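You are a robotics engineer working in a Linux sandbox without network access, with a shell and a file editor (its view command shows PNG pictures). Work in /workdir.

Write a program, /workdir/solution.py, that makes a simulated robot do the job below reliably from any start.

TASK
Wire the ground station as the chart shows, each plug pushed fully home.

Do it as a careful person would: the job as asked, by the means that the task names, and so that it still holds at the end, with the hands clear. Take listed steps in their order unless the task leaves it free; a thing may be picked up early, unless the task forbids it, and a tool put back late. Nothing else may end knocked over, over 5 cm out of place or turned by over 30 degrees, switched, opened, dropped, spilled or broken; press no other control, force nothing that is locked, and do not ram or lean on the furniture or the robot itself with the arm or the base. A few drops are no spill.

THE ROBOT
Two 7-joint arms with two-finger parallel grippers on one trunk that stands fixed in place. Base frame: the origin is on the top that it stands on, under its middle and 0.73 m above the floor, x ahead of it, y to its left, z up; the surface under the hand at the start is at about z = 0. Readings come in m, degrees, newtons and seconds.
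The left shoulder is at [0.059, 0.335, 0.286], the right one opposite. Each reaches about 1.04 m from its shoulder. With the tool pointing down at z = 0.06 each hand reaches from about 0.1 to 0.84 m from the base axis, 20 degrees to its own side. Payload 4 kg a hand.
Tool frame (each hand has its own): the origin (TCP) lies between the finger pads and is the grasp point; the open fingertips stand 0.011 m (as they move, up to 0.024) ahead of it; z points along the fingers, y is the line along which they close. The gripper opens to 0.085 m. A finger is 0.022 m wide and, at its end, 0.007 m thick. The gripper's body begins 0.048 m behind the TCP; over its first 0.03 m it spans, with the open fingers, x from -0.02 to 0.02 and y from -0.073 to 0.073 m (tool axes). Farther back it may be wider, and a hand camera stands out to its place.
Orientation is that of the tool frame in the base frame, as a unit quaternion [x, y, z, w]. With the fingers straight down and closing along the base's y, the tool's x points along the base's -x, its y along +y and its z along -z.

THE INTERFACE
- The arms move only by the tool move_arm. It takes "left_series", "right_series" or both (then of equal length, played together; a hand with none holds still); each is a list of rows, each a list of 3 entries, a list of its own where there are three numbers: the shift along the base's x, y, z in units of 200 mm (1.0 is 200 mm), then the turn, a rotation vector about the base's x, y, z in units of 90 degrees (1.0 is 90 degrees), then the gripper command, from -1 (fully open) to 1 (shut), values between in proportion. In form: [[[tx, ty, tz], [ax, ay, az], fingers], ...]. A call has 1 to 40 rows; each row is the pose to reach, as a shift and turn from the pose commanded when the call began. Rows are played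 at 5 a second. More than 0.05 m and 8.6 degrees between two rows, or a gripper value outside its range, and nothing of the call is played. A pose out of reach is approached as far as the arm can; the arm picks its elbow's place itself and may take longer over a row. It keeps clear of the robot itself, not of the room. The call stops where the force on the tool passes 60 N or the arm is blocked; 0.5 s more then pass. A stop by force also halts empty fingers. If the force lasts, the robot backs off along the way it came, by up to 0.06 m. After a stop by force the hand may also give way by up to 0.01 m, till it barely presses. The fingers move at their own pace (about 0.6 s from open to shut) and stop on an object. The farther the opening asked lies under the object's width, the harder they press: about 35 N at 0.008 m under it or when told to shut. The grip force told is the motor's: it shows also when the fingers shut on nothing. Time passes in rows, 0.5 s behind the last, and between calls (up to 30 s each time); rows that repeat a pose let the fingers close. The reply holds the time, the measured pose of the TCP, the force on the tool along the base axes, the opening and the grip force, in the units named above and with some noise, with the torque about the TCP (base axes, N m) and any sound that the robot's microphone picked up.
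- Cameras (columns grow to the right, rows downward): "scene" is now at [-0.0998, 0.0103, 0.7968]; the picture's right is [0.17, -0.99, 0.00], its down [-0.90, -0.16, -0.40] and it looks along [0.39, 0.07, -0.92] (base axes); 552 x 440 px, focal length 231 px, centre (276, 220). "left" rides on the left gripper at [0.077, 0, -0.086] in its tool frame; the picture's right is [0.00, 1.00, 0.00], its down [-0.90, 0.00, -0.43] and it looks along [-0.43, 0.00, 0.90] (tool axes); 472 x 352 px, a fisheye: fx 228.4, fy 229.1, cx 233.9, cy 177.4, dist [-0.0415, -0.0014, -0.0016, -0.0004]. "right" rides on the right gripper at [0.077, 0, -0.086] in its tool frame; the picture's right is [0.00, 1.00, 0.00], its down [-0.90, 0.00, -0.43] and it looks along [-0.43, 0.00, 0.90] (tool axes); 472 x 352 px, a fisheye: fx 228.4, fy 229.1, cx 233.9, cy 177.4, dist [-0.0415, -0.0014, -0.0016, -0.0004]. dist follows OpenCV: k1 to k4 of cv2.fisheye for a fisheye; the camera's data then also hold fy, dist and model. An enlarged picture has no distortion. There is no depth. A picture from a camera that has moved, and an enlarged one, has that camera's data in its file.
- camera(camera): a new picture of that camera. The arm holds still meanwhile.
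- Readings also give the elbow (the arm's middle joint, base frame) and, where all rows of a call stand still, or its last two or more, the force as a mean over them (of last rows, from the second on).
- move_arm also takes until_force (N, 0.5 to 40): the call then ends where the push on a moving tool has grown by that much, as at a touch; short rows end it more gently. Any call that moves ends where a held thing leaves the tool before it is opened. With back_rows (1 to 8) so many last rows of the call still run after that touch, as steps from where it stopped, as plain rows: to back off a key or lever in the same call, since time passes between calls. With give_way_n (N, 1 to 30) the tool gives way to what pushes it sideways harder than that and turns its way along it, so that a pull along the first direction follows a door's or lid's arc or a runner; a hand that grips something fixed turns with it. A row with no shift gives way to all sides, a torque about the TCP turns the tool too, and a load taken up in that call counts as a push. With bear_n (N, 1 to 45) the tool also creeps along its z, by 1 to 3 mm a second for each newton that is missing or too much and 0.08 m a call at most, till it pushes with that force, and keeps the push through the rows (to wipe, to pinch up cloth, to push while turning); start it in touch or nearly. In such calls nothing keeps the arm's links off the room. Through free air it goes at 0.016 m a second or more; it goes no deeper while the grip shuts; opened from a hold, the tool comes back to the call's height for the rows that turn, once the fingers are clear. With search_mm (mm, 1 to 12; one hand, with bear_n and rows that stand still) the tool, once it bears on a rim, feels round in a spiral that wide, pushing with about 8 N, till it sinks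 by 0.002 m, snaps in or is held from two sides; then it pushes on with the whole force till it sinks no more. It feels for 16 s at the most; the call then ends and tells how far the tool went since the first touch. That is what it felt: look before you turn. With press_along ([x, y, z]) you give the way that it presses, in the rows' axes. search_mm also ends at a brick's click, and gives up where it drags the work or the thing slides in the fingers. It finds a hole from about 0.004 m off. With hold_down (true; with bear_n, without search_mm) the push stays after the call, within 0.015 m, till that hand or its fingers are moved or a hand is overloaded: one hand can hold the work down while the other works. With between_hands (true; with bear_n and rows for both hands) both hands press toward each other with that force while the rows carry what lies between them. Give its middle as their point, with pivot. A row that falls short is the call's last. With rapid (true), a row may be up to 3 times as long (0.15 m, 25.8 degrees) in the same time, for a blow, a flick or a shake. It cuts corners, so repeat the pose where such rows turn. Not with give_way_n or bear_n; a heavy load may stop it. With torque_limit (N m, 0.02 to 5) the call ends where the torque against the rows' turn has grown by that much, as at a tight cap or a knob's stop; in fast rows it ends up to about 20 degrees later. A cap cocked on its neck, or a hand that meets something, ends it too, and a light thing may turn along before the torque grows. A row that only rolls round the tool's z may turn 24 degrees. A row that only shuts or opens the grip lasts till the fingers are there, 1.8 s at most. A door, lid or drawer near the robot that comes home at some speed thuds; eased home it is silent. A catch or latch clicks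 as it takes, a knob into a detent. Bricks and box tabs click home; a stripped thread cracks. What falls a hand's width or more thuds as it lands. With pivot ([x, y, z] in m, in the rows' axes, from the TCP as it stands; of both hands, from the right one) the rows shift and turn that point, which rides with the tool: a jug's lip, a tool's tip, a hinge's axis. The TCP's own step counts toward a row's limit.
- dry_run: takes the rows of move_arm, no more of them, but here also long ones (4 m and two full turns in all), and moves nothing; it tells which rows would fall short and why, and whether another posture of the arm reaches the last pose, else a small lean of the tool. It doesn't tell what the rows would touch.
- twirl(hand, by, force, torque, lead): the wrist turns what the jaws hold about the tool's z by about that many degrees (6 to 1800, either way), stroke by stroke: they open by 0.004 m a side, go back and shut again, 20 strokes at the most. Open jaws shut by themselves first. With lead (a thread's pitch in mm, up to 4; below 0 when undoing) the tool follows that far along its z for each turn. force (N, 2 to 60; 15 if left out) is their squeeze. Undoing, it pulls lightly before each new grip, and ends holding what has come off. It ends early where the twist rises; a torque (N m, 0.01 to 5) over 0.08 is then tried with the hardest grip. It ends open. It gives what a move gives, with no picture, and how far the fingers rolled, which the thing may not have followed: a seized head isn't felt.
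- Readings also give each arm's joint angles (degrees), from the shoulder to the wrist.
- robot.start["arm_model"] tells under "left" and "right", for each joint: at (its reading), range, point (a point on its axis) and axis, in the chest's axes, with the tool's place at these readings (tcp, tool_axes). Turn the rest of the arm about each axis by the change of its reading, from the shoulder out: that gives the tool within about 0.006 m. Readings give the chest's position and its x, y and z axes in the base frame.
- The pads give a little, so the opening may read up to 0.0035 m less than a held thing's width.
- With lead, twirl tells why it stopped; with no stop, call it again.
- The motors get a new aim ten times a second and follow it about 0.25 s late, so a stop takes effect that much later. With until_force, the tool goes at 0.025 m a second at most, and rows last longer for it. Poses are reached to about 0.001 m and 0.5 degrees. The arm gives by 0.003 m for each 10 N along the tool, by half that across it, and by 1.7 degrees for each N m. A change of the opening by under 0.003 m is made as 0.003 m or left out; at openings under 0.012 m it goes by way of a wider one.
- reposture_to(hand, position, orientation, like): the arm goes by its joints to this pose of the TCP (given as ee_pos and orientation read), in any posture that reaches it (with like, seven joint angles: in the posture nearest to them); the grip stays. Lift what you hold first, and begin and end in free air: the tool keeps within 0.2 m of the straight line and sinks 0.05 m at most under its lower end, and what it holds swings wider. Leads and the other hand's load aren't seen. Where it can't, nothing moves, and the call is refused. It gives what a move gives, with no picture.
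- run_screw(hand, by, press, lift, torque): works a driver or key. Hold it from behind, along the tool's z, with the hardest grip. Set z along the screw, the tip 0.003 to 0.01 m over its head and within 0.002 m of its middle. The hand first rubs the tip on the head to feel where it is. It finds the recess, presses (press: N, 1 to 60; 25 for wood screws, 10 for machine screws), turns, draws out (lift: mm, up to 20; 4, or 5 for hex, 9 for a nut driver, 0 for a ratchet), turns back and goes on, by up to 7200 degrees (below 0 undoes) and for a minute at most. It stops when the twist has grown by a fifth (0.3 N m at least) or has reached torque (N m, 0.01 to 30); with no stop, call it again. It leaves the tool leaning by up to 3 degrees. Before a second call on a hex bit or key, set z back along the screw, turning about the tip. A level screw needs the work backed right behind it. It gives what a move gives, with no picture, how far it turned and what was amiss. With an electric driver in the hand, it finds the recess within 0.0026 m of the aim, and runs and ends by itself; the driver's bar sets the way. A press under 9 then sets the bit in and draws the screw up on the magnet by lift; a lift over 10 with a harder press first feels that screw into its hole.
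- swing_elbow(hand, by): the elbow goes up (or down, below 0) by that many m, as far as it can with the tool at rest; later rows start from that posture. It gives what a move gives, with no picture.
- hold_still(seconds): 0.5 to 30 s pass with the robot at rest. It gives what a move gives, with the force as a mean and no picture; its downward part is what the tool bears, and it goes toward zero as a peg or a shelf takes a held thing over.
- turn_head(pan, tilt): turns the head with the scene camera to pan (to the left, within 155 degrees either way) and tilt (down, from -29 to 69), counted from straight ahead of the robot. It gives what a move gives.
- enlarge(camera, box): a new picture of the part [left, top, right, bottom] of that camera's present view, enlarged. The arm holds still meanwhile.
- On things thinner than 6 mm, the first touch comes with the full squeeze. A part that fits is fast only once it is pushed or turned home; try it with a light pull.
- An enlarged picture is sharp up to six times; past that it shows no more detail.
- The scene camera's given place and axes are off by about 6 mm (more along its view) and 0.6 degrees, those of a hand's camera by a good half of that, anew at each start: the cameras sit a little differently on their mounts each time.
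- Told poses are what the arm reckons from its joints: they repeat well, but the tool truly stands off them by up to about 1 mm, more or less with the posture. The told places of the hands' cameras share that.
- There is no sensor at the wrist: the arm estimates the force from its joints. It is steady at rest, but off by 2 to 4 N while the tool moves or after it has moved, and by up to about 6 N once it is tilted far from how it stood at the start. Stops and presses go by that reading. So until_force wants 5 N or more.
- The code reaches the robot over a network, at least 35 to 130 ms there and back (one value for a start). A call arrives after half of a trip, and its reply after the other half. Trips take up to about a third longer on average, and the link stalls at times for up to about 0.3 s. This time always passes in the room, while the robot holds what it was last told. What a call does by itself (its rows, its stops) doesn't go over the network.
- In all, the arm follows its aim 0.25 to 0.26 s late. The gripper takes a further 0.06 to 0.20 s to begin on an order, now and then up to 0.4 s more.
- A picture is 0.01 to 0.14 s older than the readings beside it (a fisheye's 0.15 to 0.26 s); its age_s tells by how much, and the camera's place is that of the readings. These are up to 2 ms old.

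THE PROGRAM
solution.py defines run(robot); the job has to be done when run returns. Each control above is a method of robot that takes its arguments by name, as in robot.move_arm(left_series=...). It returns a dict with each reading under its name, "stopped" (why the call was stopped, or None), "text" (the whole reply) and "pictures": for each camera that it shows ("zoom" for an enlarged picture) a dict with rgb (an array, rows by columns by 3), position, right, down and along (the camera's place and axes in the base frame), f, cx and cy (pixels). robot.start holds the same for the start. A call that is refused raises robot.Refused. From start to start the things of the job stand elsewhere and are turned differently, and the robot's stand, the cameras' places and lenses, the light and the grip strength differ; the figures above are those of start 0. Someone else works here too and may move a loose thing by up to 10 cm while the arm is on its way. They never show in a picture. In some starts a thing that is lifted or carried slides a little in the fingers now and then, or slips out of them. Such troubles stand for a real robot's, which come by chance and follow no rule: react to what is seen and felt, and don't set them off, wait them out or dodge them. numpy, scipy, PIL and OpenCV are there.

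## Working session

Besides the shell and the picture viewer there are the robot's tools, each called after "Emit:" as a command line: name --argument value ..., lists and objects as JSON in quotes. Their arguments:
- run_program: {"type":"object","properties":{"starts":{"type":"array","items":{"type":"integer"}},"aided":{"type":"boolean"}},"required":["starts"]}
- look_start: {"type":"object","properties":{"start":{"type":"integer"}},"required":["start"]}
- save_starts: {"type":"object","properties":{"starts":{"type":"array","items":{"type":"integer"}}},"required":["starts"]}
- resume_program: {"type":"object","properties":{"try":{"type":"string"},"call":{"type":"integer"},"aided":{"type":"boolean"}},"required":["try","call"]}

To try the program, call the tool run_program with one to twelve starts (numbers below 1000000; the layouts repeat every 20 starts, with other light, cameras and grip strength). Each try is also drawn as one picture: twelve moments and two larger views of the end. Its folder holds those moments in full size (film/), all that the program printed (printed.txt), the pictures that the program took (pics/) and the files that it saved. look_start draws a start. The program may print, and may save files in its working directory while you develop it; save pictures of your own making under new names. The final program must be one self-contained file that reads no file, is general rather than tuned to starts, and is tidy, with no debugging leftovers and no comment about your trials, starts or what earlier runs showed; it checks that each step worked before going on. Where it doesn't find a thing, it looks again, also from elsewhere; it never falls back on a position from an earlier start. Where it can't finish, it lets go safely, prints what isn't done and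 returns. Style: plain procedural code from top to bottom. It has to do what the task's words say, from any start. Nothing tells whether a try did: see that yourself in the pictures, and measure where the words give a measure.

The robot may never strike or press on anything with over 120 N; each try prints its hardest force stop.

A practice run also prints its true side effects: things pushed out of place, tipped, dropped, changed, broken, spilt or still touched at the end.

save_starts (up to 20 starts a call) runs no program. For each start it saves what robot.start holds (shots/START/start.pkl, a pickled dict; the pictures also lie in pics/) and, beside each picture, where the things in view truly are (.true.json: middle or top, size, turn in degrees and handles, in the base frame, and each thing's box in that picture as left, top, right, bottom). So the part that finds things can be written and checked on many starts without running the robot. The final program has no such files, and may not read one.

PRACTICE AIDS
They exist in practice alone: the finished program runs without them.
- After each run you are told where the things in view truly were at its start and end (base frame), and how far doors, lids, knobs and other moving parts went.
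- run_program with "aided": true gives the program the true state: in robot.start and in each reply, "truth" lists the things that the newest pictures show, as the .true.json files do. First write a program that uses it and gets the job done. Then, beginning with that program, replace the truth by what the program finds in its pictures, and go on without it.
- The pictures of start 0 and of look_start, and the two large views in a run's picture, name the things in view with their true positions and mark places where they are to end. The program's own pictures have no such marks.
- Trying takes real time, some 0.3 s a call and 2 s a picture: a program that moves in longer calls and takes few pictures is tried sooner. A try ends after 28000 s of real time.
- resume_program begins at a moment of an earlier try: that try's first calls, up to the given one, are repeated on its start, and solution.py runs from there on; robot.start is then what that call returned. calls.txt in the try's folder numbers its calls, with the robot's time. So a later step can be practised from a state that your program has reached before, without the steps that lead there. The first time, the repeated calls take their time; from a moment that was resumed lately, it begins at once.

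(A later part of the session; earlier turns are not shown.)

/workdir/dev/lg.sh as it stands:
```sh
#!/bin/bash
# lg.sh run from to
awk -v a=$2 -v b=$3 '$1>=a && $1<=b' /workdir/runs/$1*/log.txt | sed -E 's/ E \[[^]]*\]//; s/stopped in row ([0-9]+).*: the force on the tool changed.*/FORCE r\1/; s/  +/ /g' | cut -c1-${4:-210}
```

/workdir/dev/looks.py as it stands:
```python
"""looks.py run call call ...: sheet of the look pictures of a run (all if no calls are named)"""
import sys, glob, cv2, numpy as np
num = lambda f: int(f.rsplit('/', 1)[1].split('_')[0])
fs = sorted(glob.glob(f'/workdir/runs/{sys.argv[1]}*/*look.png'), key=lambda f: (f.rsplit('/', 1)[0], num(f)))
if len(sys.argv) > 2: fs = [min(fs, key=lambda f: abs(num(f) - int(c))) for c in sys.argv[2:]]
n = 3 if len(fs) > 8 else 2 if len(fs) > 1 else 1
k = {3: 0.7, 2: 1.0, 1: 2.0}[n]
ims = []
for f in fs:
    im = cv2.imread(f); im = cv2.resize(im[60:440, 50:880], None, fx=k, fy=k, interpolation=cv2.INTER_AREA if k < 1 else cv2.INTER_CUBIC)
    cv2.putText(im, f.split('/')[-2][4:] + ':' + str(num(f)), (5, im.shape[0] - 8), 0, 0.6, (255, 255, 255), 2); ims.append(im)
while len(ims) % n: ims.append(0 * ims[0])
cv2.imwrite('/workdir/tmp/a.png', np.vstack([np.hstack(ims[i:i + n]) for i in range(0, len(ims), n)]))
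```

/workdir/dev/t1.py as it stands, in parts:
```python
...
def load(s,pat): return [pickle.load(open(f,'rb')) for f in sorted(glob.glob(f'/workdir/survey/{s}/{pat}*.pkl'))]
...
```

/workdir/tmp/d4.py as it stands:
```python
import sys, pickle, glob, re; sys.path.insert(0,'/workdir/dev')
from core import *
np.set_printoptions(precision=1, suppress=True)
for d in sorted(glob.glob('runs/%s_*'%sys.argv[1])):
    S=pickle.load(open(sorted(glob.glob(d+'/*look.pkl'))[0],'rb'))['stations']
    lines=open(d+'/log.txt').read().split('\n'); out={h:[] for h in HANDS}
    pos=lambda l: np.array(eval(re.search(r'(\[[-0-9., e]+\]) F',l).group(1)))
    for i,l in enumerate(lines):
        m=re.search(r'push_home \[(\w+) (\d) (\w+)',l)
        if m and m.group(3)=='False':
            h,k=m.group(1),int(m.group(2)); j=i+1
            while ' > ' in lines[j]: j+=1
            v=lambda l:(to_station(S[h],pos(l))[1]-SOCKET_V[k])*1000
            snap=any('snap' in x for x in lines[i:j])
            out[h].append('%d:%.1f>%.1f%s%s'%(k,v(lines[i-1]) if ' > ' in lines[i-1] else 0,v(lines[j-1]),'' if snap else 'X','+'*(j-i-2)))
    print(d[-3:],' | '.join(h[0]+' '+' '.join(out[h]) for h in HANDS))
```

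Emit:
run_program --starts '[142,144,149,150,153,154,156,157,158,159,148,152]'

```text
start 142: the program ran to its end; ended at 681 s after 356 calls; force stops 0; side effects: none; picture: runs/020_start142/film.png
truly, at the start (base frame, m): power lead middle [0.308, -0.128, 0.003]; power plug middle [0.258, 0.088, 0.006], turned -72.0 degrees; power plug middle [0.359, -0.343, 0.006], turned -64.0 degrees; video lead middle [0.392, 0.106, 0.003]; video plug middle [0.447, 0.317, 0.006], turned -116.0 degrees; video plug middle [0.337, -0.104, 0.006], turned -97.0 degrees; power lead middle [0.328, -0.044, 0.003]; power plug middle [0.343, 0.177, 0.006], turned 28.0 degrees; power plug middle [0.309, -0.264, 0.006], turned -95.0 degrees; video lead middle [0.411, 0.056, 0.004]; video plug middle [0.356, 0.271, 0.006], turned -18.0 degrees; video plug middle [0.441, -0.165, 0.006], turned -85.0 degrees; power lead middle [0.435, -0.124, 0.003]; power plug middle [0.447, 0.096, 0.006], turned -80.0 degrees; power plug middle [0.426, -0.344, 0.006], turned -78.0 degrees; wiring chart middle [0.648, 0.031, 0.133], turned -87.0 degrees
truly, at the end (base frame, m): power lead middle [0.355, -0.018, 0.021]; power plug middle [0.46, 0.095, 0.042], turned -165.0 degrees; power plug middle [0.46, -0.121, 0.042], turned 177.0 degrees; video lead middle [0.402, -0.04, 0.036]; video plug middle [0.462, 0.043, 0.042], turned -175.0 degrees; video plug middle [0.462, -0.191, 0.042], turned 90.0 degrees; power lead middle [0.389, 0.099, 0.025]; power plug middle [0.46, 0.262, 0.042], turned 48.0 degrees; power plug middle [0.46, -0.069, 0.042], turned 41.0 degrees; video lead middle [0.408, 0.104, 0.036]; video plug middle [0.462, 0.208, 0.042], turned -87.0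 degrees; video plug middle [0.462, 0.147, 0.042], turned 90.0 degrees; power lead middle [0.363, -0.129, 0.018]; power plug middle [0.46, -0.017, 0.042], turned 0.0 degrees; power plug middle [0.46, -0.245, 0.042], turned 119.0 degrees; scrap tray middle [0.388, -0.46, 0.012], turned -90.0 degrees
All leads are wired as the chart shows, and every plug is home.

start 144: the program ran to its end; ended at 550 s after 302 calls; force stops 0; side effects: none; picture: runs/020_start144/film.png
truly, at the start (base frame, m): power lead middle [0.316, -0.093, 0.004]; power plug middle [0.244, 0.115, 0.006], turned -102.0 degrees; power plug middle [0.38, -0.305, 0.006], turned -151.0 degrees; video lead middle [0.394, 0.086, 0.005]; video plug middle [0.444, 0.303, 0.006], turned -31.0 degrees; video plug middle [0.339, -0.131, 0.008], turned -161.0 degrees; power lead middle [0.314, -0.105, 0.003]; power plug middle [0.361, 0.108, 0.008], turned -9.0 degrees; power plug middle [0.285, -0.319, 0.006], turned -164.0 degrees; video lead middle [0.362, -0.007, 0.003]; video plug middle [0.367, 0.215, 0.006], turned -90.0 degrees; video plug middle [0.371, -0.228, 0.006], turned -176.0 degrees; power lead middle [0.358, 0.006, 0.003]; power plug middle [0.317, 0.223, 0.006], turned 125.0 degrees; power plug middle [0.4, -0.212, 0.006], turned 101.0 degrees; wiring chart middle [0.647, 0.005, 0.133], turned -90.0 degrees
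truly, at the end (base frame, m): power lead middle [0.374, 0.0, 0.025]; power plug middle [0.46, 0.095, 0.042], turned 74.0 degrees; power plug middle [0.46, -0.121, 0.042], turned 90.0 degrees; video lead middle [0.403, -0.053, 0.018]; video plug middle [0.462, 0.043, 0.042], turned -129.0 degrees; video plug middle [0.462, -0.191, 0.042], turned -42.0 degrees; power lead middle [0.388, 0.093, 0.023]; power plug middle [0.46, 0.262, 0.042], turned -123.0 degrees; power plug middle [0.46, -0.069, 0.042], turned 114.0 degrees; video lead middle [0.389, 0.115, 0.025]; video plug middle [0.462, 0.208, 0.042], turned 9.0 degrees; video plug middle [0.462, 0.147, 0.042], turned -89.0 degrees; power lead middle [0.386, -0.089, 0.025]; power plug middle [0.46, -0.017, 0.042], turned 85.0 degrees; power plug middle [0.46, -0.245, 0.042], turned -125.0 degrees; scrap tray middle [0.388, -0.46, 0.012], turned -90.0 degrees
All leads are wired as the chart shows, and every plug is home.

start 149: the program ran to its end; ended at 551 s after 365 calls; force stops 0; side effects: none; picture: runs/020_start149/film.png
truly, at the start (base frame, m): power lead middle [0.28, 0.306, 0.003]; power plug middle [0.441, 0.458, 0.006], turned -115.0 degrees; power plug middle [0.12, 0.154, 0.006], turned -97.0 degrees; video lead middle [0.335, 0.125, 0.003]; video plug middle [0.45, 0.316, 0.006], turned -113.0 degrees; video plug middle [0.219, -0.067, 0.006], turned -114.0 degrees; power lead middle [0.343, 0.247, 0.003]; power plug middle [0.506, 0.396, 0.006], turned -139.0 degrees; power plug middle [0.181, 0.096, 0.006], turned -109.0 degrees; video lead middle [0.403, 0.284, 0.003]; video plug middle [0.542, 0.458, 0.006], turned 175.0 degrees; video plug middle [0.263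, 0.11, 0.006], turned -132.0 degrees; power lead middle [0.462, 0.192, 0.003]; power plug middle [0.621, 0.345, 0.006], turned -101.0 degrees; power plug middle [0.303, 0.038, 0.006], turned -98.0 degrees; wiring chart middle [0.598, 0.033, 0.133], turned -134.0 degrees
truly, at the end (base frame, m): power lead middle [0.345, 0.196, 0.02]; power plug middle [0.499, 0.201, 0.042], turned -74.0 degrees; power plug middle [0.346, 0.049, 0.042], turned -47.0 degrees; video lead middle [0.311, 0.156, 0.018]; video plug middle [0.464, 0.163, 0.042], turned -62.0 degrees; video plug middle [0.298, -0.002, 0.042], turned 78.0 degrees; power lead middle [0.318, 0.124, 0.03]; power plug middle [0.42, 0.122, 0.042], turned -108.0 degrees; power plug middle [0.258, -0.039, 0.042], turned 53.0 degrees; video lead middle [0.459, 0.271, 0.023]; video plug middle [0.58, 0.28, 0.042], turned -52.0 degrees; video plug middle [0.537, 0.236, 0.042], turned 58.0 degrees; power lead middle [0.448, 0.253, 0.022]; power plug middle [0.617, 0.319, 0.042], turned -16.0 degrees; power plug middle [0.383, 0.085, 0.042], turned 132.0 degrees; scrap tray middle [0.055, -0.14, 0.012], turned -135.0 degrees
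All leads are wired as the chart shows, and every plug is home.

start 150: the program ran to its end; ended at 585 s after 312 calls; force stops 0; side effects: none; picture: runs/020_start150/film.png
truly, at the start (base frame, m): power lead middle [0.323, -0.093, 0.003]; power plug middle [0.304, 0.127, 0.006], turned -64.0 degrees; power plug middle [0.343, -0.313, 0.006], turned -46.0 degrees; video lead middle [0.281, -0.027, 0.003]; video plug middle [0.279, 0.196, 0.006], turned -83.0 degrees; video plug middle [0.282, -0.251, 0.006], turned -78.0 degrees; power lead middle [0.412, -0.077, 0.003]; power plug middle [0.427, 0.144, 0.006], turned -73.0 degrees; power plug middle [0.397, -0.298, 0.006], turned -55.0 degrees; video lead middle [0.377, 0.103, 0.003]; video plug middle [0.402, 0.325, 0.006], turned -90.0 degrees; video plug middle [0.352, -0.119, 0.006], turned -84.0 degrees; power lead middle [0.442, 0.04, 0.003]; power plug middle [0.442, 0.261, 0.006], turned -69.0 degrees; power plug middle [0.441, -0.182, 0.006], turned -51.0 degrees; wiring chart middle [0.65, 0.013, 0.133], turned -91.0 degrees
truly, at the end (base frame, m): power lead middle [0.356, -0.02, 0.02]; power plug middle [0.46, 0.095, 0.042], turned 2.0 degrees; power plug middle [0.46, -0.121, 0.042], turned -169.0 degrees; video lead middle [0.346, 0.175, 0.021]; video plug middle [0.462, 0.208, 0.042], turned 86.0 degrees; video plug middle [0.462, 0.147, 0.042], turned -133.0 degrees; power lead middle [0.359, -0.137, 0.018]; power plug middle [0.46, -0.017, 0.042], turned 55.0 degrees; power plug middle [0.46, -0.245, 0.042], turned 159.0 degrees; video lead middle [0.391, -0.048, 0.023]; video plug middle [0.462, 0.043, 0.042], turned -77.0 degrees; video plug middle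 [0.462, -0.191, 0.042], turned 45.0 degrees; power lead middle [0.39, 0.095, 0.019]; power plug middle [0.46, 0.262, 0.042], turned -111.0 degrees; power plug middle [0.46, -0.069, 0.042], turned 150.0 degrees; scrap tray middle [0.388, -0.46, 0.012], turned -90.0 degrees
All leads are wired as the chart shows, and every plug is home.

start 153: the program ran to its end; ended at 567 s after 311 calls; force stops 0; side effects: none; picture: runs/020_start153/film.png
truly, at the start (base frame, m): power lead middle [0.223, -0.113, 0.003]; power plug middle [0.23, 0.108, 0.006], turned 109.0 degrees; power plug middle [0.216, -0.335, 0.006], turned 94.0 degrees; video lead middle [0.276, 0.059, 0.003]; video plug middle [0.323, 0.277, 0.006], turned -32.0 degrees; video plug middle [0.205, -0.153, 0.006], turned -117.0 degrees; power lead middle [0.429, 0.08, 0.003]; power plug middle [0.415, 0.301, 0.006], turned -57.0 degrees; power plug middle [0.44, -0.141, 0.006], turned -70.0 degrees; video lead middle [0.336, -0.043, 0.003]; video plug middle [0.354, 0.18, 0.006], turned -82.0 degrees; video plug middle [0.317, -0.265, 0.006], turned -82.0 degrees; power lead middle [0.382, -0.033, 0.003]; power plug middle [0.372, 0.187, 0.006], turned 103.0 degrees; power plug middle [0.365, -0.253, 0.006], turned 75.0 degrees; wiring chart middle [0.644, -0.029, 0.133], turned -90.0 degrees
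truly, at the end (base frame, m): power lead middle [0.385, 0.096, 0.025]; power plug middle [0.46, 0.262, 0.042], turned 7.0 degrees; power plug middle [0.46, -0.069, 0.042], turned 89.0 degrees; video lead middle [0.389, 0.115, 0.035]; video plug middle [0.462, 0.208, 0.042], turned 72.0 degrees; video plug middle [0.462, 0.147, 0.042], turned -159.0 degrees; power lead middle [0.357, -0.02, 0.016]; power plug middle [0.46, 0.095, 0.042], turned -35.0 degrees; power plug middle [0.46, -0.121, 0.042], turned -156.0 degrees; video lead middle [0.359, -0.077, 0.02]; video plug middle [0.462, 0.043, 0.042], turned 30.0 degrees; video plug middle [0.463, -0.191, 0.042], turned 119.0 degrees; power lead middle [0.357, -0.133, 0.019]; power plug middle [0.46, -0.017, 0.042], turned 52.0 degrees; power plug middle [0.46, -0.245, 0.042], turned 7.0 degrees; scrap tray middle [0.388, -0.46, 0.012], turned -90.0 degrees
All leads are wired as the chart shows, and every plug is home.

start 154: the program ran to its end; ended at 546 s after 287 calls; force stops 0; side effects: none; picture: runs/020_start154/film.png
truly, at the start (base frame, m): power lead middle [0.232, 0.097, 0.003]; power plug middle [0.24, 0.318, 0.006], turned -71.0 degrees; power plug middle [0.224, -0.125, 0.006], turned -53.0 degrees; video lead middle [0.277, 0.084, 0.003]; video plug middle [0.275, 0.307, 0.006], turned -83.0 degrees; video plug middle [0.28, -0.14, 0.006], turned -77.0 degrees; power lead middle [0.314, 0.005, 0.003]; power plug middle [0.326, 0.226, 0.006], turned -72.0 degrees; power plug middle [0.301, -0.215, 0.006], turned -54.0 degrees; video lead middle [0.362, -0.059, 0.003]; video plug middle [0.359, 0.165, 0.006], turned -83.0 degrees; video plug middle [0.365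, -0.282, 0.006], turned -77.0 degrees; power lead middle [0.447, -0.085, 0.003]; power plug middle [0.444, 0.136, 0.006], turned -68.0 degrees; power plug middle [0.451, -0.306, 0.006], turned -50.0 degrees; wiring chart middle [0.655, 0.058, 0.133], turned -91.0 degrees
truly, at the end (base frame, m): power lead middle [0.357, -0.135, 0.022]; power plug middle [0.46, -0.017, 0.042], turned -70.0 degrees; power plug middle [0.46, -0.245, 0.042], turned 180.0 degrees; video lead middle [0.346, 0.167, 0.022]; video plug middle [0.462, 0.208, 0.042], turned 50.0 degrees; video plug middle [0.462, 0.147, 0.042], turned -115.0 degrees; power lead middle [0.385, 0.096, 0.03]; power plug middle [0.46, 0.262, 0.042], turned 12.0 degrees; power plug middle [0.46, -0.069, 0.042], turned 103.0 degrees; video lead middle [0.359, -0.079, 0.021]; video plug middle [0.462, 0.043, 0.042], turned 62.0 degrees; video plug middle [0.463, -0.191, 0.042], turned 101.0 degrees; power lead middle [0.356, -0.019, 0.019]; power plug middle [0.46, 0.095, 0.042], turned -37.0 degrees; power plug middle [0.46, -0.121, 0.042], turned 169.0 degrees; scrap tray middle [0.388, -0.46, 0.012], turned -90.0 degrees
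All leads are wired as the chart shows, and every plug is home.

start 156: the program ran to its end; ended at 588 s after 310 calls; force stops 1, the hardest at 60 N; side effects: none; picture: runs/020_start156/film.png
truly, at the start (base frame, m): power lead middle [0.251, -0.14, 0.003]; power plug middle [0.265, 0.081, 0.006], turned -84.0 degrees; power plug middle [0.233, -0.36, 0.006], turned -72.0 degrees; video lead middle [0.243, -0.065, 0.003]; video plug middle [0.26, 0.158, 0.006], turned -69.0 degrees; video plug middle [0.224, -0.288, 0.006], turned -70.0 degrees; power lead middle [0.391, -0.01, 0.003]; power plug middle [0.45, 0.203, 0.006], turned -109.0 degrees; power plug middle [0.334, -0.223, 0.006], turned 71.0 degrees; video lead middle [0.418, 0.079, 0.004]; video plug middle [0.416, 0.302, 0.006], turned 163.0 degrees; video plug middle [0.399, -0.144, 0.006], turned 77.0 degrees; power lead middle [0.43, -0.113, 0.003]; power plug middle [0.444, 0.108, 0.006], turned -19.0 degrees; power plug middle [0.417, -0.333, 0.006], turned 78.0 degrees; wiring chart middle [0.643, -0.001, 0.133], turned -88.0 degrees
truly, at the end (base frame, m): power lead middle [0.357, -0.135, 0.019]; power plug middle [0.46, -0.017, 0.042], turned -24.0 degrees; power plug middle [0.46, -0.245, 0.042], turned 170.0 degrees; video lead middle [0.346, 0.175, 0.021]; video plug middle [0.462, 0.208, 0.042], turned -49.0 degrees; video plug middle [0.462, 0.147, 0.042], turned -112.0 degrees; power lead middle [0.387, 0.092, 0.029]; power plug middle [0.46, 0.262, 0.042], turned 69.0 degrees; power plug middle [0.46, -0.069, 0.042], turned 171.0 degrees; video lead middle [0.379, -0.062, 0.021]; video plug middle [0.462, 0.043, 0.042], turned -63.0 degrees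; video plug middle [0.462, -0.191, 0.042], turned 131.0 degrees; power lead middle [0.368, -0.041, 0.02]; power plug middle [0.46, 0.095, 0.041], turned -90.0 degrees; power plug middle [0.459, -0.121, 0.041], turned -133.0 degrees; scrap tray middle [0.388, -0.46, 0.012], turned -90.0 degrees
All leads are wired as the chart shows, and every plug is home.

start 157: the program ran to its end; ended at 601 s after 318 calls; force stops 0; side effects: none; picture: runs/020_start157/film.png
truly, at the start (base frame, m): power lead middle [0.228, 0.037, 0.003]; power plug middle [0.228, 0.259, 0.006], turned -1.0 degrees; power plug middle [0.232, -0.184, 0.006], turned -87.0 degrees; video lead middle [0.246, -0.066, 0.003]; video plug middle [0.289, 0.154, 0.006], turned -20.0 degrees; video plug middle [0.208, -0.286, 0.006], turned -96.0 degrees; power lead middle [0.334, -0.058, 0.004]; power plug middle [0.333, 0.162, 0.006], turned -155.0 degrees; power plug middle [0.352, -0.276, 0.006], turned 17.0 degrees; video lead middle [0.308, 0.011, 0.003]; video plug middle [0.32, 0.225, 0.006], turned -89.0 degrees; video plug middle [0.39, -0.188, 0.006], turned -9.0 degrees; power lead middle [0.431, -0.071, 0.003]; power plug middle [0.422, 0.15, 0.006], turned -66.0 degrees; power plug middle [0.44, -0.292, 0.006], turned -48.0 degrees; wiring chart middle [0.641, 0.029, 0.133], turned -89.0 degrees
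truly, at the end (base frame, m): power lead middle [0.357, -0.13, 0.023]; power plug middle [0.46, -0.015, 0.042], turned 87.0 degrees; power plug middle [0.46, -0.245, 0.042], turned 6.0 degrees; video lead middle [0.431, 0.085, 0.045]; video plug middle [0.462, 0.207, 0.042], turned 104.0 degrees; power lead middle [0.389, 0.096, 0.02]; power plug middle [0.46, 0.262, 0.042], turned 33.0 degrees; power plug middle [0.46, -0.069, 0.041], turned 174.0 degrees; video lead middle [0.358, -0.078, 0.022]; video plug middle [0.462, 0.043, 0.042], turned 30.0 degrees; video plug middle [0.463, -0.191, 0.042], turned 133.0 degrees; power lead middle [0.356, -0.026, 0.019]; power plug middle [0.46, 0.095, 0.042], turned 77.0 degrees; power plug middle [0.46, -0.121, 0.042], turned -2.0 degrees; scrap tray middle [0.388, -0.46, 0.012], turned -90.0 degrees
All leads are wired as the chart shows, and every plug is home.

start 158: the program ran to its end; ended at 568 s after 344 calls; force stops 0; side effects: none; picture: runs/020_start158/film.png
truly, at the start (base frame, m): power lead middle [0.336, 0.342, 0.003]; power plug middle [0.499, 0.493, 0.006], turned -116.0 degrees; power plug middle [0.174, 0.192, 0.006], turned -98.0 degrees; video lead middle [0.372, 0.202, 0.003]; video plug middle [0.515, 0.375, 0.006], turned 41.0 degrees; video plug middle [0.234, 0.027, 0.006], turned 56.0 degrees; power lead middle [0.49, 0.306, 0.003]; power plug middle [0.641, 0.468, 0.006], turned 42.0 degrees; power plug middle [0.335, 0.148, 0.006], turned 12.0 degrees; video lead middle [0.504, 0.263, 0.003]; video plug middle [0.664, 0.418, 0.006], turned -130.0 degrees; video plug middle [0.343, 0.107, 0.006], turned -124.0 degrees; power lead middle [0.494, 0.16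, 0.003]; power plug middle [0.658, 0.308, 0.006], turned -117.0 degrees; power plug middle [0.329, 0.012, 0.006], turned -99.0 degrees; wiring chart middle [0.678, 0.059, 0.133], turned -135.0 degrees
truly, at the end (base frame, m): power lead middle [0.37, 0.148, 0.021]; power plug middle [0.526, 0.157, 0.042], turned -87.0 degrees; power plug middle [0.364, -0.004, 0.042], turned -61.0 degrees; video lead middle [0.575, 0.367, 0.022]; video plug middle [0.686, 0.315, 0.042], turned 31.0 degrees; video plug middle [0.643, 0.272, 0.042], turned 151.0 degrees; power lead middle [0.552, 0.29, 0.03]; power plug middle [0.723, 0.355, 0.042], turned 35.0 degrees; power plug middle [0.489, 0.121, 0.042], turned 129.0 degrees; video lead middle [0.426, 0.196, 0.018]; video plug middle [0.57, 0.198, 0.042], turned -23.0 degrees; video plug middle [0.404, 0.033, 0.042], turned -135.0 degrees; power lead middle [0.447, 0.222, 0.018]; power plug middle [0.605, 0.237, 0.042], turned 104.0 degrees; power plug middle [0.452, 0.084, 0.041], turned 86.0 degrees; scrap tray middle [0.161, -0.105, 0.012], turned -135.0 degrees
All leads are wired as the chart shows, and every plug is home.

start 159: the program ran to its end; ended at 557 s after 303 calls; force stops 0; side effects: none; picture: runs/020_start159/film.png
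truly, at the start (base frame, m): power lead middle [0.234, -0.024, 0.003]; power plug middle [0.222, 0.197, 0.006], turned -66.0 degrees; power plug middle [0.247, -0.245, 0.006], turned -48.0 degrees; video lead middle [0.305, 0.056, 0.003]; video plug middle [0.328, 0.279, 0.006], turned -90.0 degrees; video plug middle [0.282, -0.166, 0.006], turned -84.0 degrees; power lead middle [0.407, -0.099, 0.003]; power plug middle [0.447, 0.116, 0.006], turned -90.0 degrees; power plug middle [0.377, -0.316, 0.006], turned -96.0 degrees; video lead middle [0.428, 0.1, 0.003]; video plug middle [0.432, 0.324, 0.006], turned 75.0 degrees; video plug middle [0.441, -0.121, 0.006], turned -79.0 degrees; power lead middle [0.407, 0.012, 0.004]; power plug middle [0.404, 0.233, 0.006], turned -73.0 degrees; power plug middle [0.418, -0.208, 0.006], turned -73.0 degrees; wiring chart middle [0.643, 0.022, 0.133], turned -87.0 degrees
truly, at the end (base frame, m): power lead middle [0.357, -0.133, 0.021]; power plug middle [0.46, -0.017, 0.042], turned -19.0 degrees; power plug middle [0.46, -0.245, 0.042], turned 167.0 degrees; video lead middle [0.345, 0.176, 0.021]; video plug middle [0.462, 0.208, 0.042], turned -10.0 degrees; video plug middle [0.462, 0.147, 0.042], turned 175.0 degrees; power lead middle [0.365, -0.039, 0.023]; power plug middle [0.46, 0.095, 0.043], turned -90.0 degrees; power plug middle [0.46, -0.121, 0.042], turned 11.0 degrees; video lead middle [0.364, -0.066, 0.019]; video plug middle [0.462, 0.043, 0.042], turned -31.0 degrees; video plug middle [0.462, -0.191, 0.042], turned 102.0 degrees; power lead middle [0.385, 0.095, 0.029]; power plug middle [0.46, 0.262, 0.042], turned -10.0 degrees; power plug middle [0.46, -0.069, 0.042], turned 88.0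 degrees; scrap tray middle [0.388, -0.46, 0.012], turned -90.0 degrees
All leads are wired as the chart shows, and every plug is home.

start 148: the program ran to its end; ended at 716 s after 391 calls; force stops 0; side effects: none; picture: runs/020_start148/film.png
truly, at the start (base frame, m): power lead middle [0.303, -0.089, 0.003]; power plug middle [0.238, 0.122, 0.006], turned 43.0 degrees; power plug middle [0.368, -0.3, 0.006], turned -84.0 degrees; video lead middle [0.25, -0.048, 0.004]; video plug middle [0.288, 0.171, 0.006], turned -75.0 degrees; video plug middle [0.245, -0.269, 0.006], turned -90.0 degrees; power lead middle [0.293, 0.097, 0.003]; power plug middle [0.291, 0.318, 0.006], turned 85.0 degrees; power plug middle [0.292, -0.125, 0.006], turned 74.0 degrees; video lead middle [0.334, 0.07, 0.003]; video plug middle [0.324, 0.294, 0.006], turned -81.0 degrees; video plug middle [0.343, -0.153, 0.006], turned -76.0 degrees; power lead middle [0.406, 0.049, 0.003]; power plug middle [0.383, 0.269, 0.006], turned -63.0 degrees; power plug middle [0.428, -0.172, 0.006], turned -45.0 degrees; wiring chart middle [0.647, 0.005, 0.133], turned -90.0 degrees
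truly, at the end (base frame, m): power lead middle [0.377, 0.02, 0.029]; power plug middle [0.46, 0.095, 0.042], turned 1.0 degrees; power plug middle [0.46, -0.12, 0.042], turned 100.0 degrees; video lead middle [0.404, 0.101, 0.04]; video plug middle [0.462, 0.208, 0.042], turned 72.0 degrees; video plug middle [0.462, 0.147, 0.042], turned 90.0 degrees; power lead middle [0.378, -0.099, 0.026]; power plug middle [0.46, -0.016, 0.042], turned -46.0 degrees; power plug middle [0.46, -0.245, 0.042], turned -136.0 degrees; video lead middle [0.359, -0.079, 0.018]; video plug middle [0.462, 0.043, 0.042], turned -39.0 degrees; video plug middle [0.463, -0.191, 0.042], turned 146.0 degrees; power lead middle [0.389, 0.096, 0.021]; power plug middle [0.46, 0.262, 0.042], turned 0.0 degrees; power plug middle [0.46, -0.069, 0.042], turned -127.0 degrees; scrap tray middle [0.388, -0.46, 0.012], turned -90.0 degrees
All leads are wired as the chart shows, and every plug is home.

start 152: the program ran to its end; ended at 578 s after 301 calls; force stops 0; side effects: none; picture: runs/020_start152/film.png
truly, at the start (base frame, m): power lead middle [0.226, -0.1, 0.003]; power plug middle [0.231, 0.121, 0.006], turned -70.0 degrees; power plug middle [0.221, -0.321, 0.006], turned -52.0 degrees; video lead middle [0.338, 0.095, 0.003]; video plug middle [0.317, 0.317, 0.006], turned -66.0 degrees; video plug middle [0.335, -0.127, 0.006], turned -86.0 degrees; power lead middle [0.313, -0.007, 0.003]; power plug middle [0.308, 0.213, 0.006], turned -78.0 degrees; power plug middle [0.314, -0.228, 0.006], turned -70.0 degrees; video lead middle [0.419, 0.08, 0.003]; video plug middle [0.408, 0.304, 0.006], turned -81.0 degrees; video plug middle [0.429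, -0.143, 0.006], turned -75.0 degrees; power lead middle [0.374, 0.041, 0.003]; power plug middle [0.369, 0.262, 0.006], turned -68.0 degrees; power plug middle [0.379, -0.18, 0.006], turned -50.0 degrees; wiring chart middle [0.635, -0.037, 0.133], turned -90.0 degrees
truly, at the end (base frame, m): power lead middle [0.357, -0.134, 0.02]; power plug middle [0.46, -0.017, 0.041], turned 14.0 degrees; power plug middle [0.46, -0.245, 0.042], turned -4.0 degrees; video lead middle [0.366, 0.129, 0.022]; video plug middle [0.462, 0.208, 0.042], turned -16.0 degrees; video plug middle [0.462, 0.147, 0.042], turned -150.0 degrees; power lead middle [0.378, 0.026, 0.023]; power plug middle [0.46, 0.095, 0.042], turned -23.0 degrees; power plug middle [0.46, -0.121, 0.041], turned -180.0 degrees; video lead middle [0.37, -0.047, 0.023]; video plug middle [0.462, 0.043, 0.042], turned -3.0 degrees; video plug middle [0.462, -0.191, 0.042], turned 146.0 degrees; power lead middle [0.388, 0.098, 0.021]; power plug middle [0.46, 0.262, 0.042], turned 44.0 degrees; power plug middle [0.46, -0.069, 0.042], turned -175.0 degrees; scrap tray middle [0.388, -0.46, 0.012], turned -90.0 degrees
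All leads are wired as the chart shows, and every plug is home.
```

View /workdir/runs/020_start157/film.png

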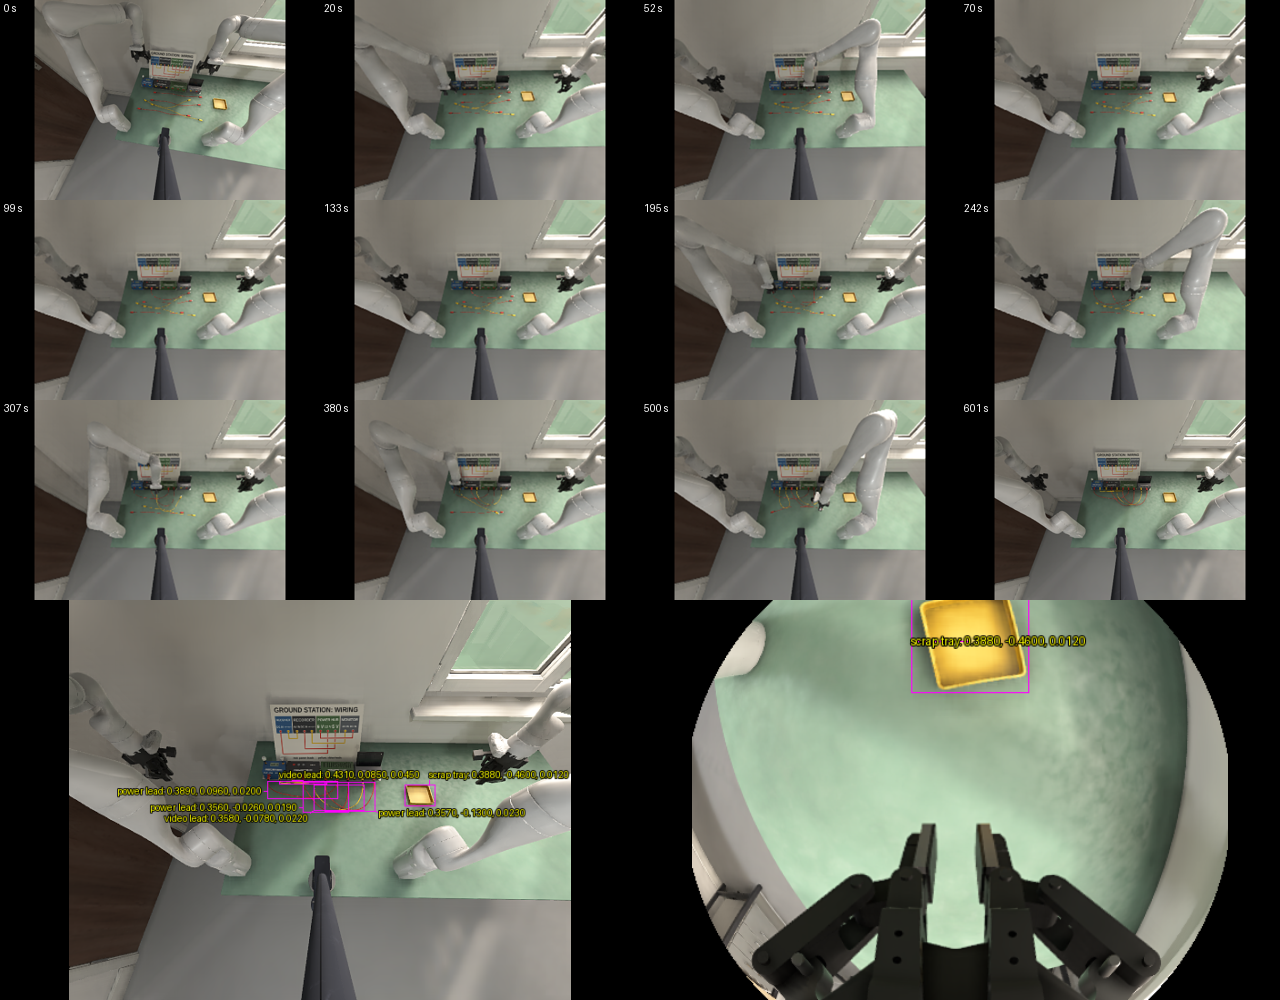

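```bash
cd /workdir && dev/sum.sh 020; python tmp/d4.py 020; grep -n "60 N" runs/020_*/log.txt | cut -c1-200
```

```text
== 020_start142: 17 steps,  356 681.3 real time 1097
64:RlL25~ 77:YrL25~ 90:Yrcord-191~ 103:RrL7>9 119:Rl~ 132:Rl>5 148:Yl>4 164:Yr>8 180:Yrbody12~ 193:Rl>0 210:Rr>6 227:Yl>1 244:Yr>2 lay_a FAIL 260:Yl>2 lay_a FAIL 276:Yl>2 292:Rl>3 309:Rr>7
== 020_start144: 13 steps,  302 550.3 real time 934
63:Rr>9 79:Rl>5 95:YrL25~ 108:Yl>4 124:Ylbody6~ 137:Yr>8 153:Yl>1 plugs 174:Yrcord-59~ 187:Yr>2 203:Rl>0 220:Rr>6 237:Rl>3 254:Rr>7
== 020_start148: 20 steps,  391 715.7 real time 1236
63:RrL25~ 76:Rl>0 92:Rr>6 108:Yr>8 124:Yl>4 140:Rl>3 157:Rr>7 lay_a FAIL 173:Rl>7 189:Rr>9 206:Rlpin26~ 220:Rl>5 236:Yl>1 lay_a FAIL 252:Yr>2 lay_a FAIL 268:Yl>1 284:Ylcord-59~ 297:Yl>2 FAIL 308:Yl>2 FAIL 319:Yr>2 FAIL 330:Ylbody18~ 343:Yl>2
== 020_start149: 13 steps,  365 550.9 real time 876
take_ 72:YrL25~ (78 slip) 88:RlL25~ 105:RrL19~ 122:Rl>0 143:Rl>6 165:Yr>8 185:Yl>4 206:Rr>9 227:Rl>5 248:Yl>1 269:Yl>2 290:Rl>3 311:Rr>7
== 020_start150: 14 steps,  312 584.6 real time 917
63:RrL19~ 76:RlL19~ 89:Rlbody6~ 102:Rl>0 118:Rrpin26~ 131:Rr>6 147:Rr>9 164:Rl>5 180:Yl>4 196:Yr>8 213:Rr>7 230:Rl>3 247:Yl>1 264:Yr>2
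== 020_start152: 13 steps,  301 577.6 real time 889
63:YlL13~ 76:Yl>4 92:Yr>8 108:Rl>0 124:Rr>6 lay_a FAIL 140:Rl>6 156:Rl>3 172:Rr>7 189:Yl>1 206:Yr>2 223:Rl>5 241:Rl~ 254:Rl>9
== 020_start153: 14 steps,  311 567.3 real time 889
64:RrL25~ 77:RrL13~ 90:Rl>3 106:Rr>7 122:Rr>9 138:Rl>5 154:Yl>4 170:Yr>8 187:Rl>0 204:Rr~ 217:RrL19~ 230:Rr>6 247:Yl>1 263:Yr>2
== 020_start154: 12 steps,  287 546.3 real time 806
64:RlL25~ 77:RrL19~ 90:Rl>3 106:Rr>7 122:Yr>8 138:Yl>4 155:Rl>0 172:Rr>6 189:Rr>9 206:Rl>5 223:Yr>2 240:Yr>1
== 020_start156: 14 steps,  310 588.0 real time 888
63:RrL25~ 76:RlL19~ 90:Yr>8 106:Yl>4 122:Rr>7 138:Rl>3 154:Rl>0 170:Rr>6 FAIL 181:Rr>6 198:Yl>1 215:Yr>2 232:Rl>5 249:Rl~ 263:Rr>9
== 020_start157: 14 steps,  318 601.2 real time 902
63:RlL7>3 80:RlL30~ 93:Rr>7 109:Rl>0 plugs 130:Rrbody18~ 143:Rr>6 160:Yl>4 177:Yr>8 194:Yl>1 211:YlL19~ 224:YlL25~ 237:Yr>2 254:Rr>9 271:Rl>5
== 020_start158: 12 steps,  344 568.2 real time 916
take_ 70:RrL13>7 90:RlL30~ 107:Rl>3 128:Yl>4 149:Yl>8 170:Rl>0 191:Rlbody12~ 209:Rl>6 230:Yl>2 251:Yl>1 272:Rl>5 293:Rr>9
== 020_start159: 13 steps,  303 556.8 real time 886
64:RlL25~ 77:Ylpin26~ 90:RrL7~ 103:YrL7>8 119:Yl>4 135:Rl>0 151:Rr>6 168:Rr>7 search 189:Rl>3 206:Yl>1 223:Yr>2 240:Rr>5 256:Rl>9
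142 l 5:-0.8>0.3 4:0.5>0.3 0:0.3>0.4 1:0.8>0.7 2:0.4>0.5 3:0.1>0.2 | r 9:-0.4>-0.5 8:-0.1>-0.3 6:-0.1>-0.1 7:-0.2>0.0
144 l 5:0.4>0.7 4:0.3>0.7 1:0.9>0.7 0:1.2>0.6 3:0.9>0.7 | r 9:0.2>1.0 8:0.6>0.7 2:0.8>1.0 6:-0.0>1.3 7:0.6>1.3
148 l 0:-0.1>-0.6 4:-0.3>-0.7 3:-0.3>-0.7 7:-0.7>-0.3 5:-0.8>-0.4 1:-0.3>-0.7 2:-0.5>-0.6 | r 6:0.2>-0.0 8:-0.2>-0.7 9:-0.7>-0.6
149 l 0:-0.1>1.6 6:0.6>1.4 4:1.3>1.6 5:1.0>1.3 1:1.1>1.8 2:1.4>1.9 3:1.9>1.8 | r 8:0.2>-0.6 9:0.7>-0.5 7:-0.6>-0.7
150 l 0:0.2>-0.2 5:-0.5>0.2 4:0.2>0.2 3:0.3>-0.2 1:0.3>-0.3 | r 6:0.4>0.4 9:0.0>0.1 8:0.1>-0.1 7:-0.2>0.5 2:0.3>0.2
152 l 4:-0.5>0.4 0:0.9>0.3 6:0.5>0.4 3:0.6>0.2 1:0.2>0.3 5:0.1>0.3+ 9:0.2>-0.1 | r 8:-0.3>0.7 7:0.4>1.4 2:1.1>1.0
153 l 3:0.0>0.5 5:0.7>0.5 4:0.6>0.5 0:0.3>0.5 1:0.7>0.4 | r 7:-0.0>1.0 9:0.7>0.9 8:0.7>0.7 6:0.4>0.8 2:0.1>0.9
154 l 3:-0.1>0.4 4:0.1>0.2 0:0.3>0.3 5:-0.5>0.2 | r 7:0.3>0.2 8:-0.5>-0.2 6:-0.1>0.4 9:0.2>-0.2 2:-0.4>0.5 1:-0.4>0.4
156 l 4:0.4>-0.0 3:-0.3>-0.0 0:-0.0>-0.1 1:1.4>-0.1 5:0.4>-0.3 | r 8:0.7>-0.9 7:-0.9>-0.6 6:-0.6>-0.7 2:-0.1>-0.3 9:-0.4>-1.0
157 l 3:-0.3>0.2 0:0.3>0.5 4:0.3>0.2 1:0.3>0.4 5:0.4>0.5 | r 7:-0.1>-0.4 6:0.2>-0.5 8:-0.7>-1.2 2:-1.3>-0.8 9:-1.3>-0.8
158 l 3:-0.5>-0.1 4:-0.1>-0.0 8:-0.4>-0.6 0:-0.8>-0.5 6:-0.6>-0.5 2:-0.7>-0.2 1:-0.7>-0.1 5:-0.1>-0.3 | r 7:0.1>0.4 9:0.3>-0.0
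159 l 4:-0.2>-0.6 0:-0.0>-0.6 3:-0.6>-0.9 1:-0.2>-0.8 9:-0.5>-1.2 | r 8:0.1>-0.7 6:0.2>-0.3 7:-0.5>-0.7X 2:-0.3>-0.6 5:-0.1>-0.4
runs/020_start156/log.txt:182: 175  317.1   > r 3  [0.3291, -0.1169, 0.0303] F [2.8, 1.2, 0.4] w 0.0024 J [22, 36, -21, 126, 33, 22, 17] E [0.29, -0.24, 0.63]   stopped in row 1 (right hand): the forc
```

```bash
cd /workdir && grep "SIGHT . S" runs/020_start157/log.txt | tail -10; ls runs/020_start157/*look.png | tail -1; python - <<'E'
import pickle, glob, cv2, numpy as np
d='runs/020_start157/'
fs=sorted(glob.glob(d+'*_hand.pkl'))[-10:]
ims=[cv2.resize(pickle.load(open(f,'rb'))['picture']['rgb'][...,::-1],(250,250),interpolation=cv2.INTER_AREA) for f in fs]
top=np.vstack([np.hstack(ims[:5]),np.hstack(ims[5:])])
L=cv2.imread(sorted(glob.glob(d+'*look.png'))[-1]); L=cv2.resize(L[20:320],(1250,400))
cv2.imwrite('tmp/a.png',np.vstack([top,L]))
E
```

```text
 289  569.3   SIGHT l S0 d [0.8 0.4] turn 0 score 0.82
 292  571.5   SIGHT l S1 d [ 0.8 -0.8] turn 3 score 0.79
 295  573.8   SIGHT l S2 d [ 0.4 -0.8] turn 5 score 0.78
 298  576.0   SIGHT l S3 d [0.8 0.4] turn 0 score 0.75
 301  578.3   SIGHT l S4 d [1.2 0.4] turn 0 score 0.79
 304  580.6   SIGHT l S5 d [-0.4  2. ] turn -7 score 0.76
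 307  582.8   SIGHT l S6 d [-0.4  0.4] turn 0 score 0.77
 310  585.1   SIGHT l S7 d [0.8 0.8] turn 0 score 0.80
 314  594.6   SIGHT r S8 d [ 1.2 -0.4] turn 0 score 0.82
 317  596.9   SIGHT r S9 d [1.6 0.4] turn 0 score 0.80
runs/020_start157/286_look.png
```

View /workdir/tmp/a.png

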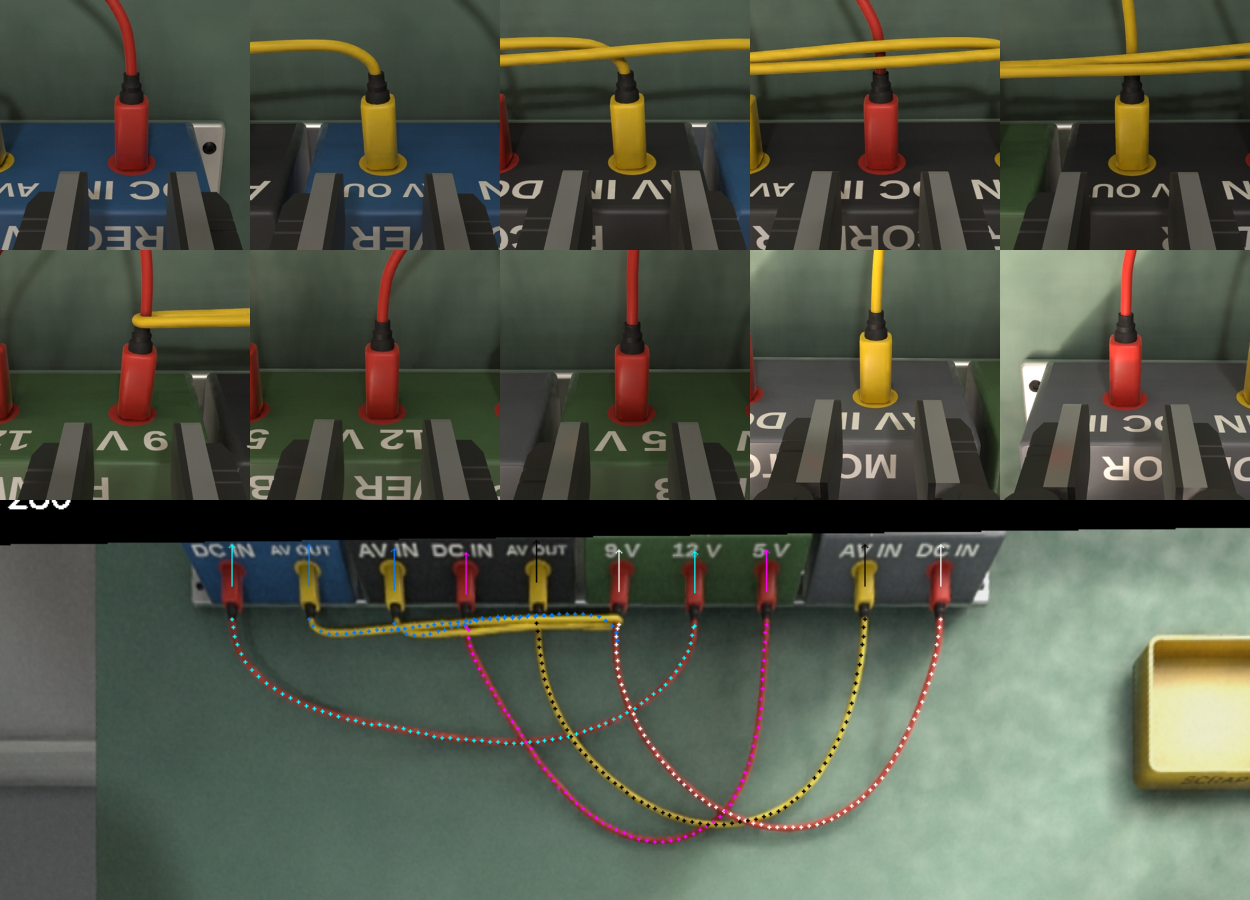

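```bash
cd /workdir && python dev/looks.py 020_start157 62 176 193 210 236 253 270 286; dev/lg.sh 020_start157 270 286 200 | sed -E 's/ J \[[^]]*\]//'
```

```text
 270 525.0 LOOK R S9(-1.9,0.64) (-181,119,101;0.80) | R S0(2.9,0.64) S6(3.8,0.60) | R S7(-1.0,0.61) S3(2.9,0.55) | Y S8(-1.0,0.61) S4(1.9,0.54) | Y S1(-1.0,0.62) S2(2.9,0.58) 13s
 271 525.0 STEP R (-181,119,101;0.80) left tips 4.5 open 21 lean 0 run body-6 to 5 cost 0.10 2.2s
 271 525.0 take []
 272 531.8 > l 18 [0.2911, 0.1228, 0.0836] F [-0.1, -0.3, -1.1] w 0.0211 6.0s
 273 531.8 SIGHT l d [0.6 1.3] turn 0 score 0.91
 274 533.6 > l 3 [0.2927, 0.1247, 0.0446] F [-0.7, 0.6, -1.0] w 0.0211 1.2s
 275 535.2 > l 5 {'until_force': 8} [0.2923, 0.1236, 0.0291] F [0.3, 0.0, -0.5] w 0.0211 2.8s
 276 536.9 > l 3 [0.2923, 0.1237, 0.0291] F [0.4, -0.1, -0.4] w 0.0119 3.1s
 276 536.9 = True
 276 536.9 plug_in []
 277 549.9 > l 19 {'until_force': 18} [0.4174, -0.0145, 0.0647] F [1.1, 3.9, -0.6] w 0.0119 42.5s
 278 549.9 HOLD prior [-6.5 -0. 23.1] (array([-3.5, 0. , 23.1]), 'pitch 0.0 slide 3.0')
 279 551.4 > l 4 [0.441, -0.0167, 0.0654] F [-0.5, 4.8, -1.0] w 0.0119 5.6s
 279 551.4 push_home [left 5 False]
 280 554.1 > l 24 {'until_force': 20} [0.455, -0.0166, 0.0652] F [-0.3, 4.0, -0.8] w 0.0119 snap FORCE r10
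 280 554.1 = True
 281 555.6 > l 3 [0.4548, -0.0188, 0.0652] F [0.1, 0.7, -0.3] w 0.0208 2.7s
 282 557.0 > l 4 [0.4551, -0.019, 0.1209] F [-0.8, -0.1, -0.9] w 0.0208 2.2s
 283 557.0 SIGHT l S5 d [0. 1.6] turn -6 score 0.77
 283 557.0 = True
 284 561.9 > l 19 [0.3413, 0.5899, 0.2194] F [0.3, -0.3, -0.5] w 0.0208 4.1s
 286 561.9 LOOK R S9(-1.0,0.62) S5(2.9,0.57) | R S0(-1.0,0.65) S6(3.8,0.60) | R S7(2.9,0.60) S3(4.8,0.52) | Y S8(-1.0,0.62) S4(-3.8,0.46) | Y S1(-1.0,0.56) S2(1.9,0.58) 9s
 286 561.9 visit_seat [0]
```

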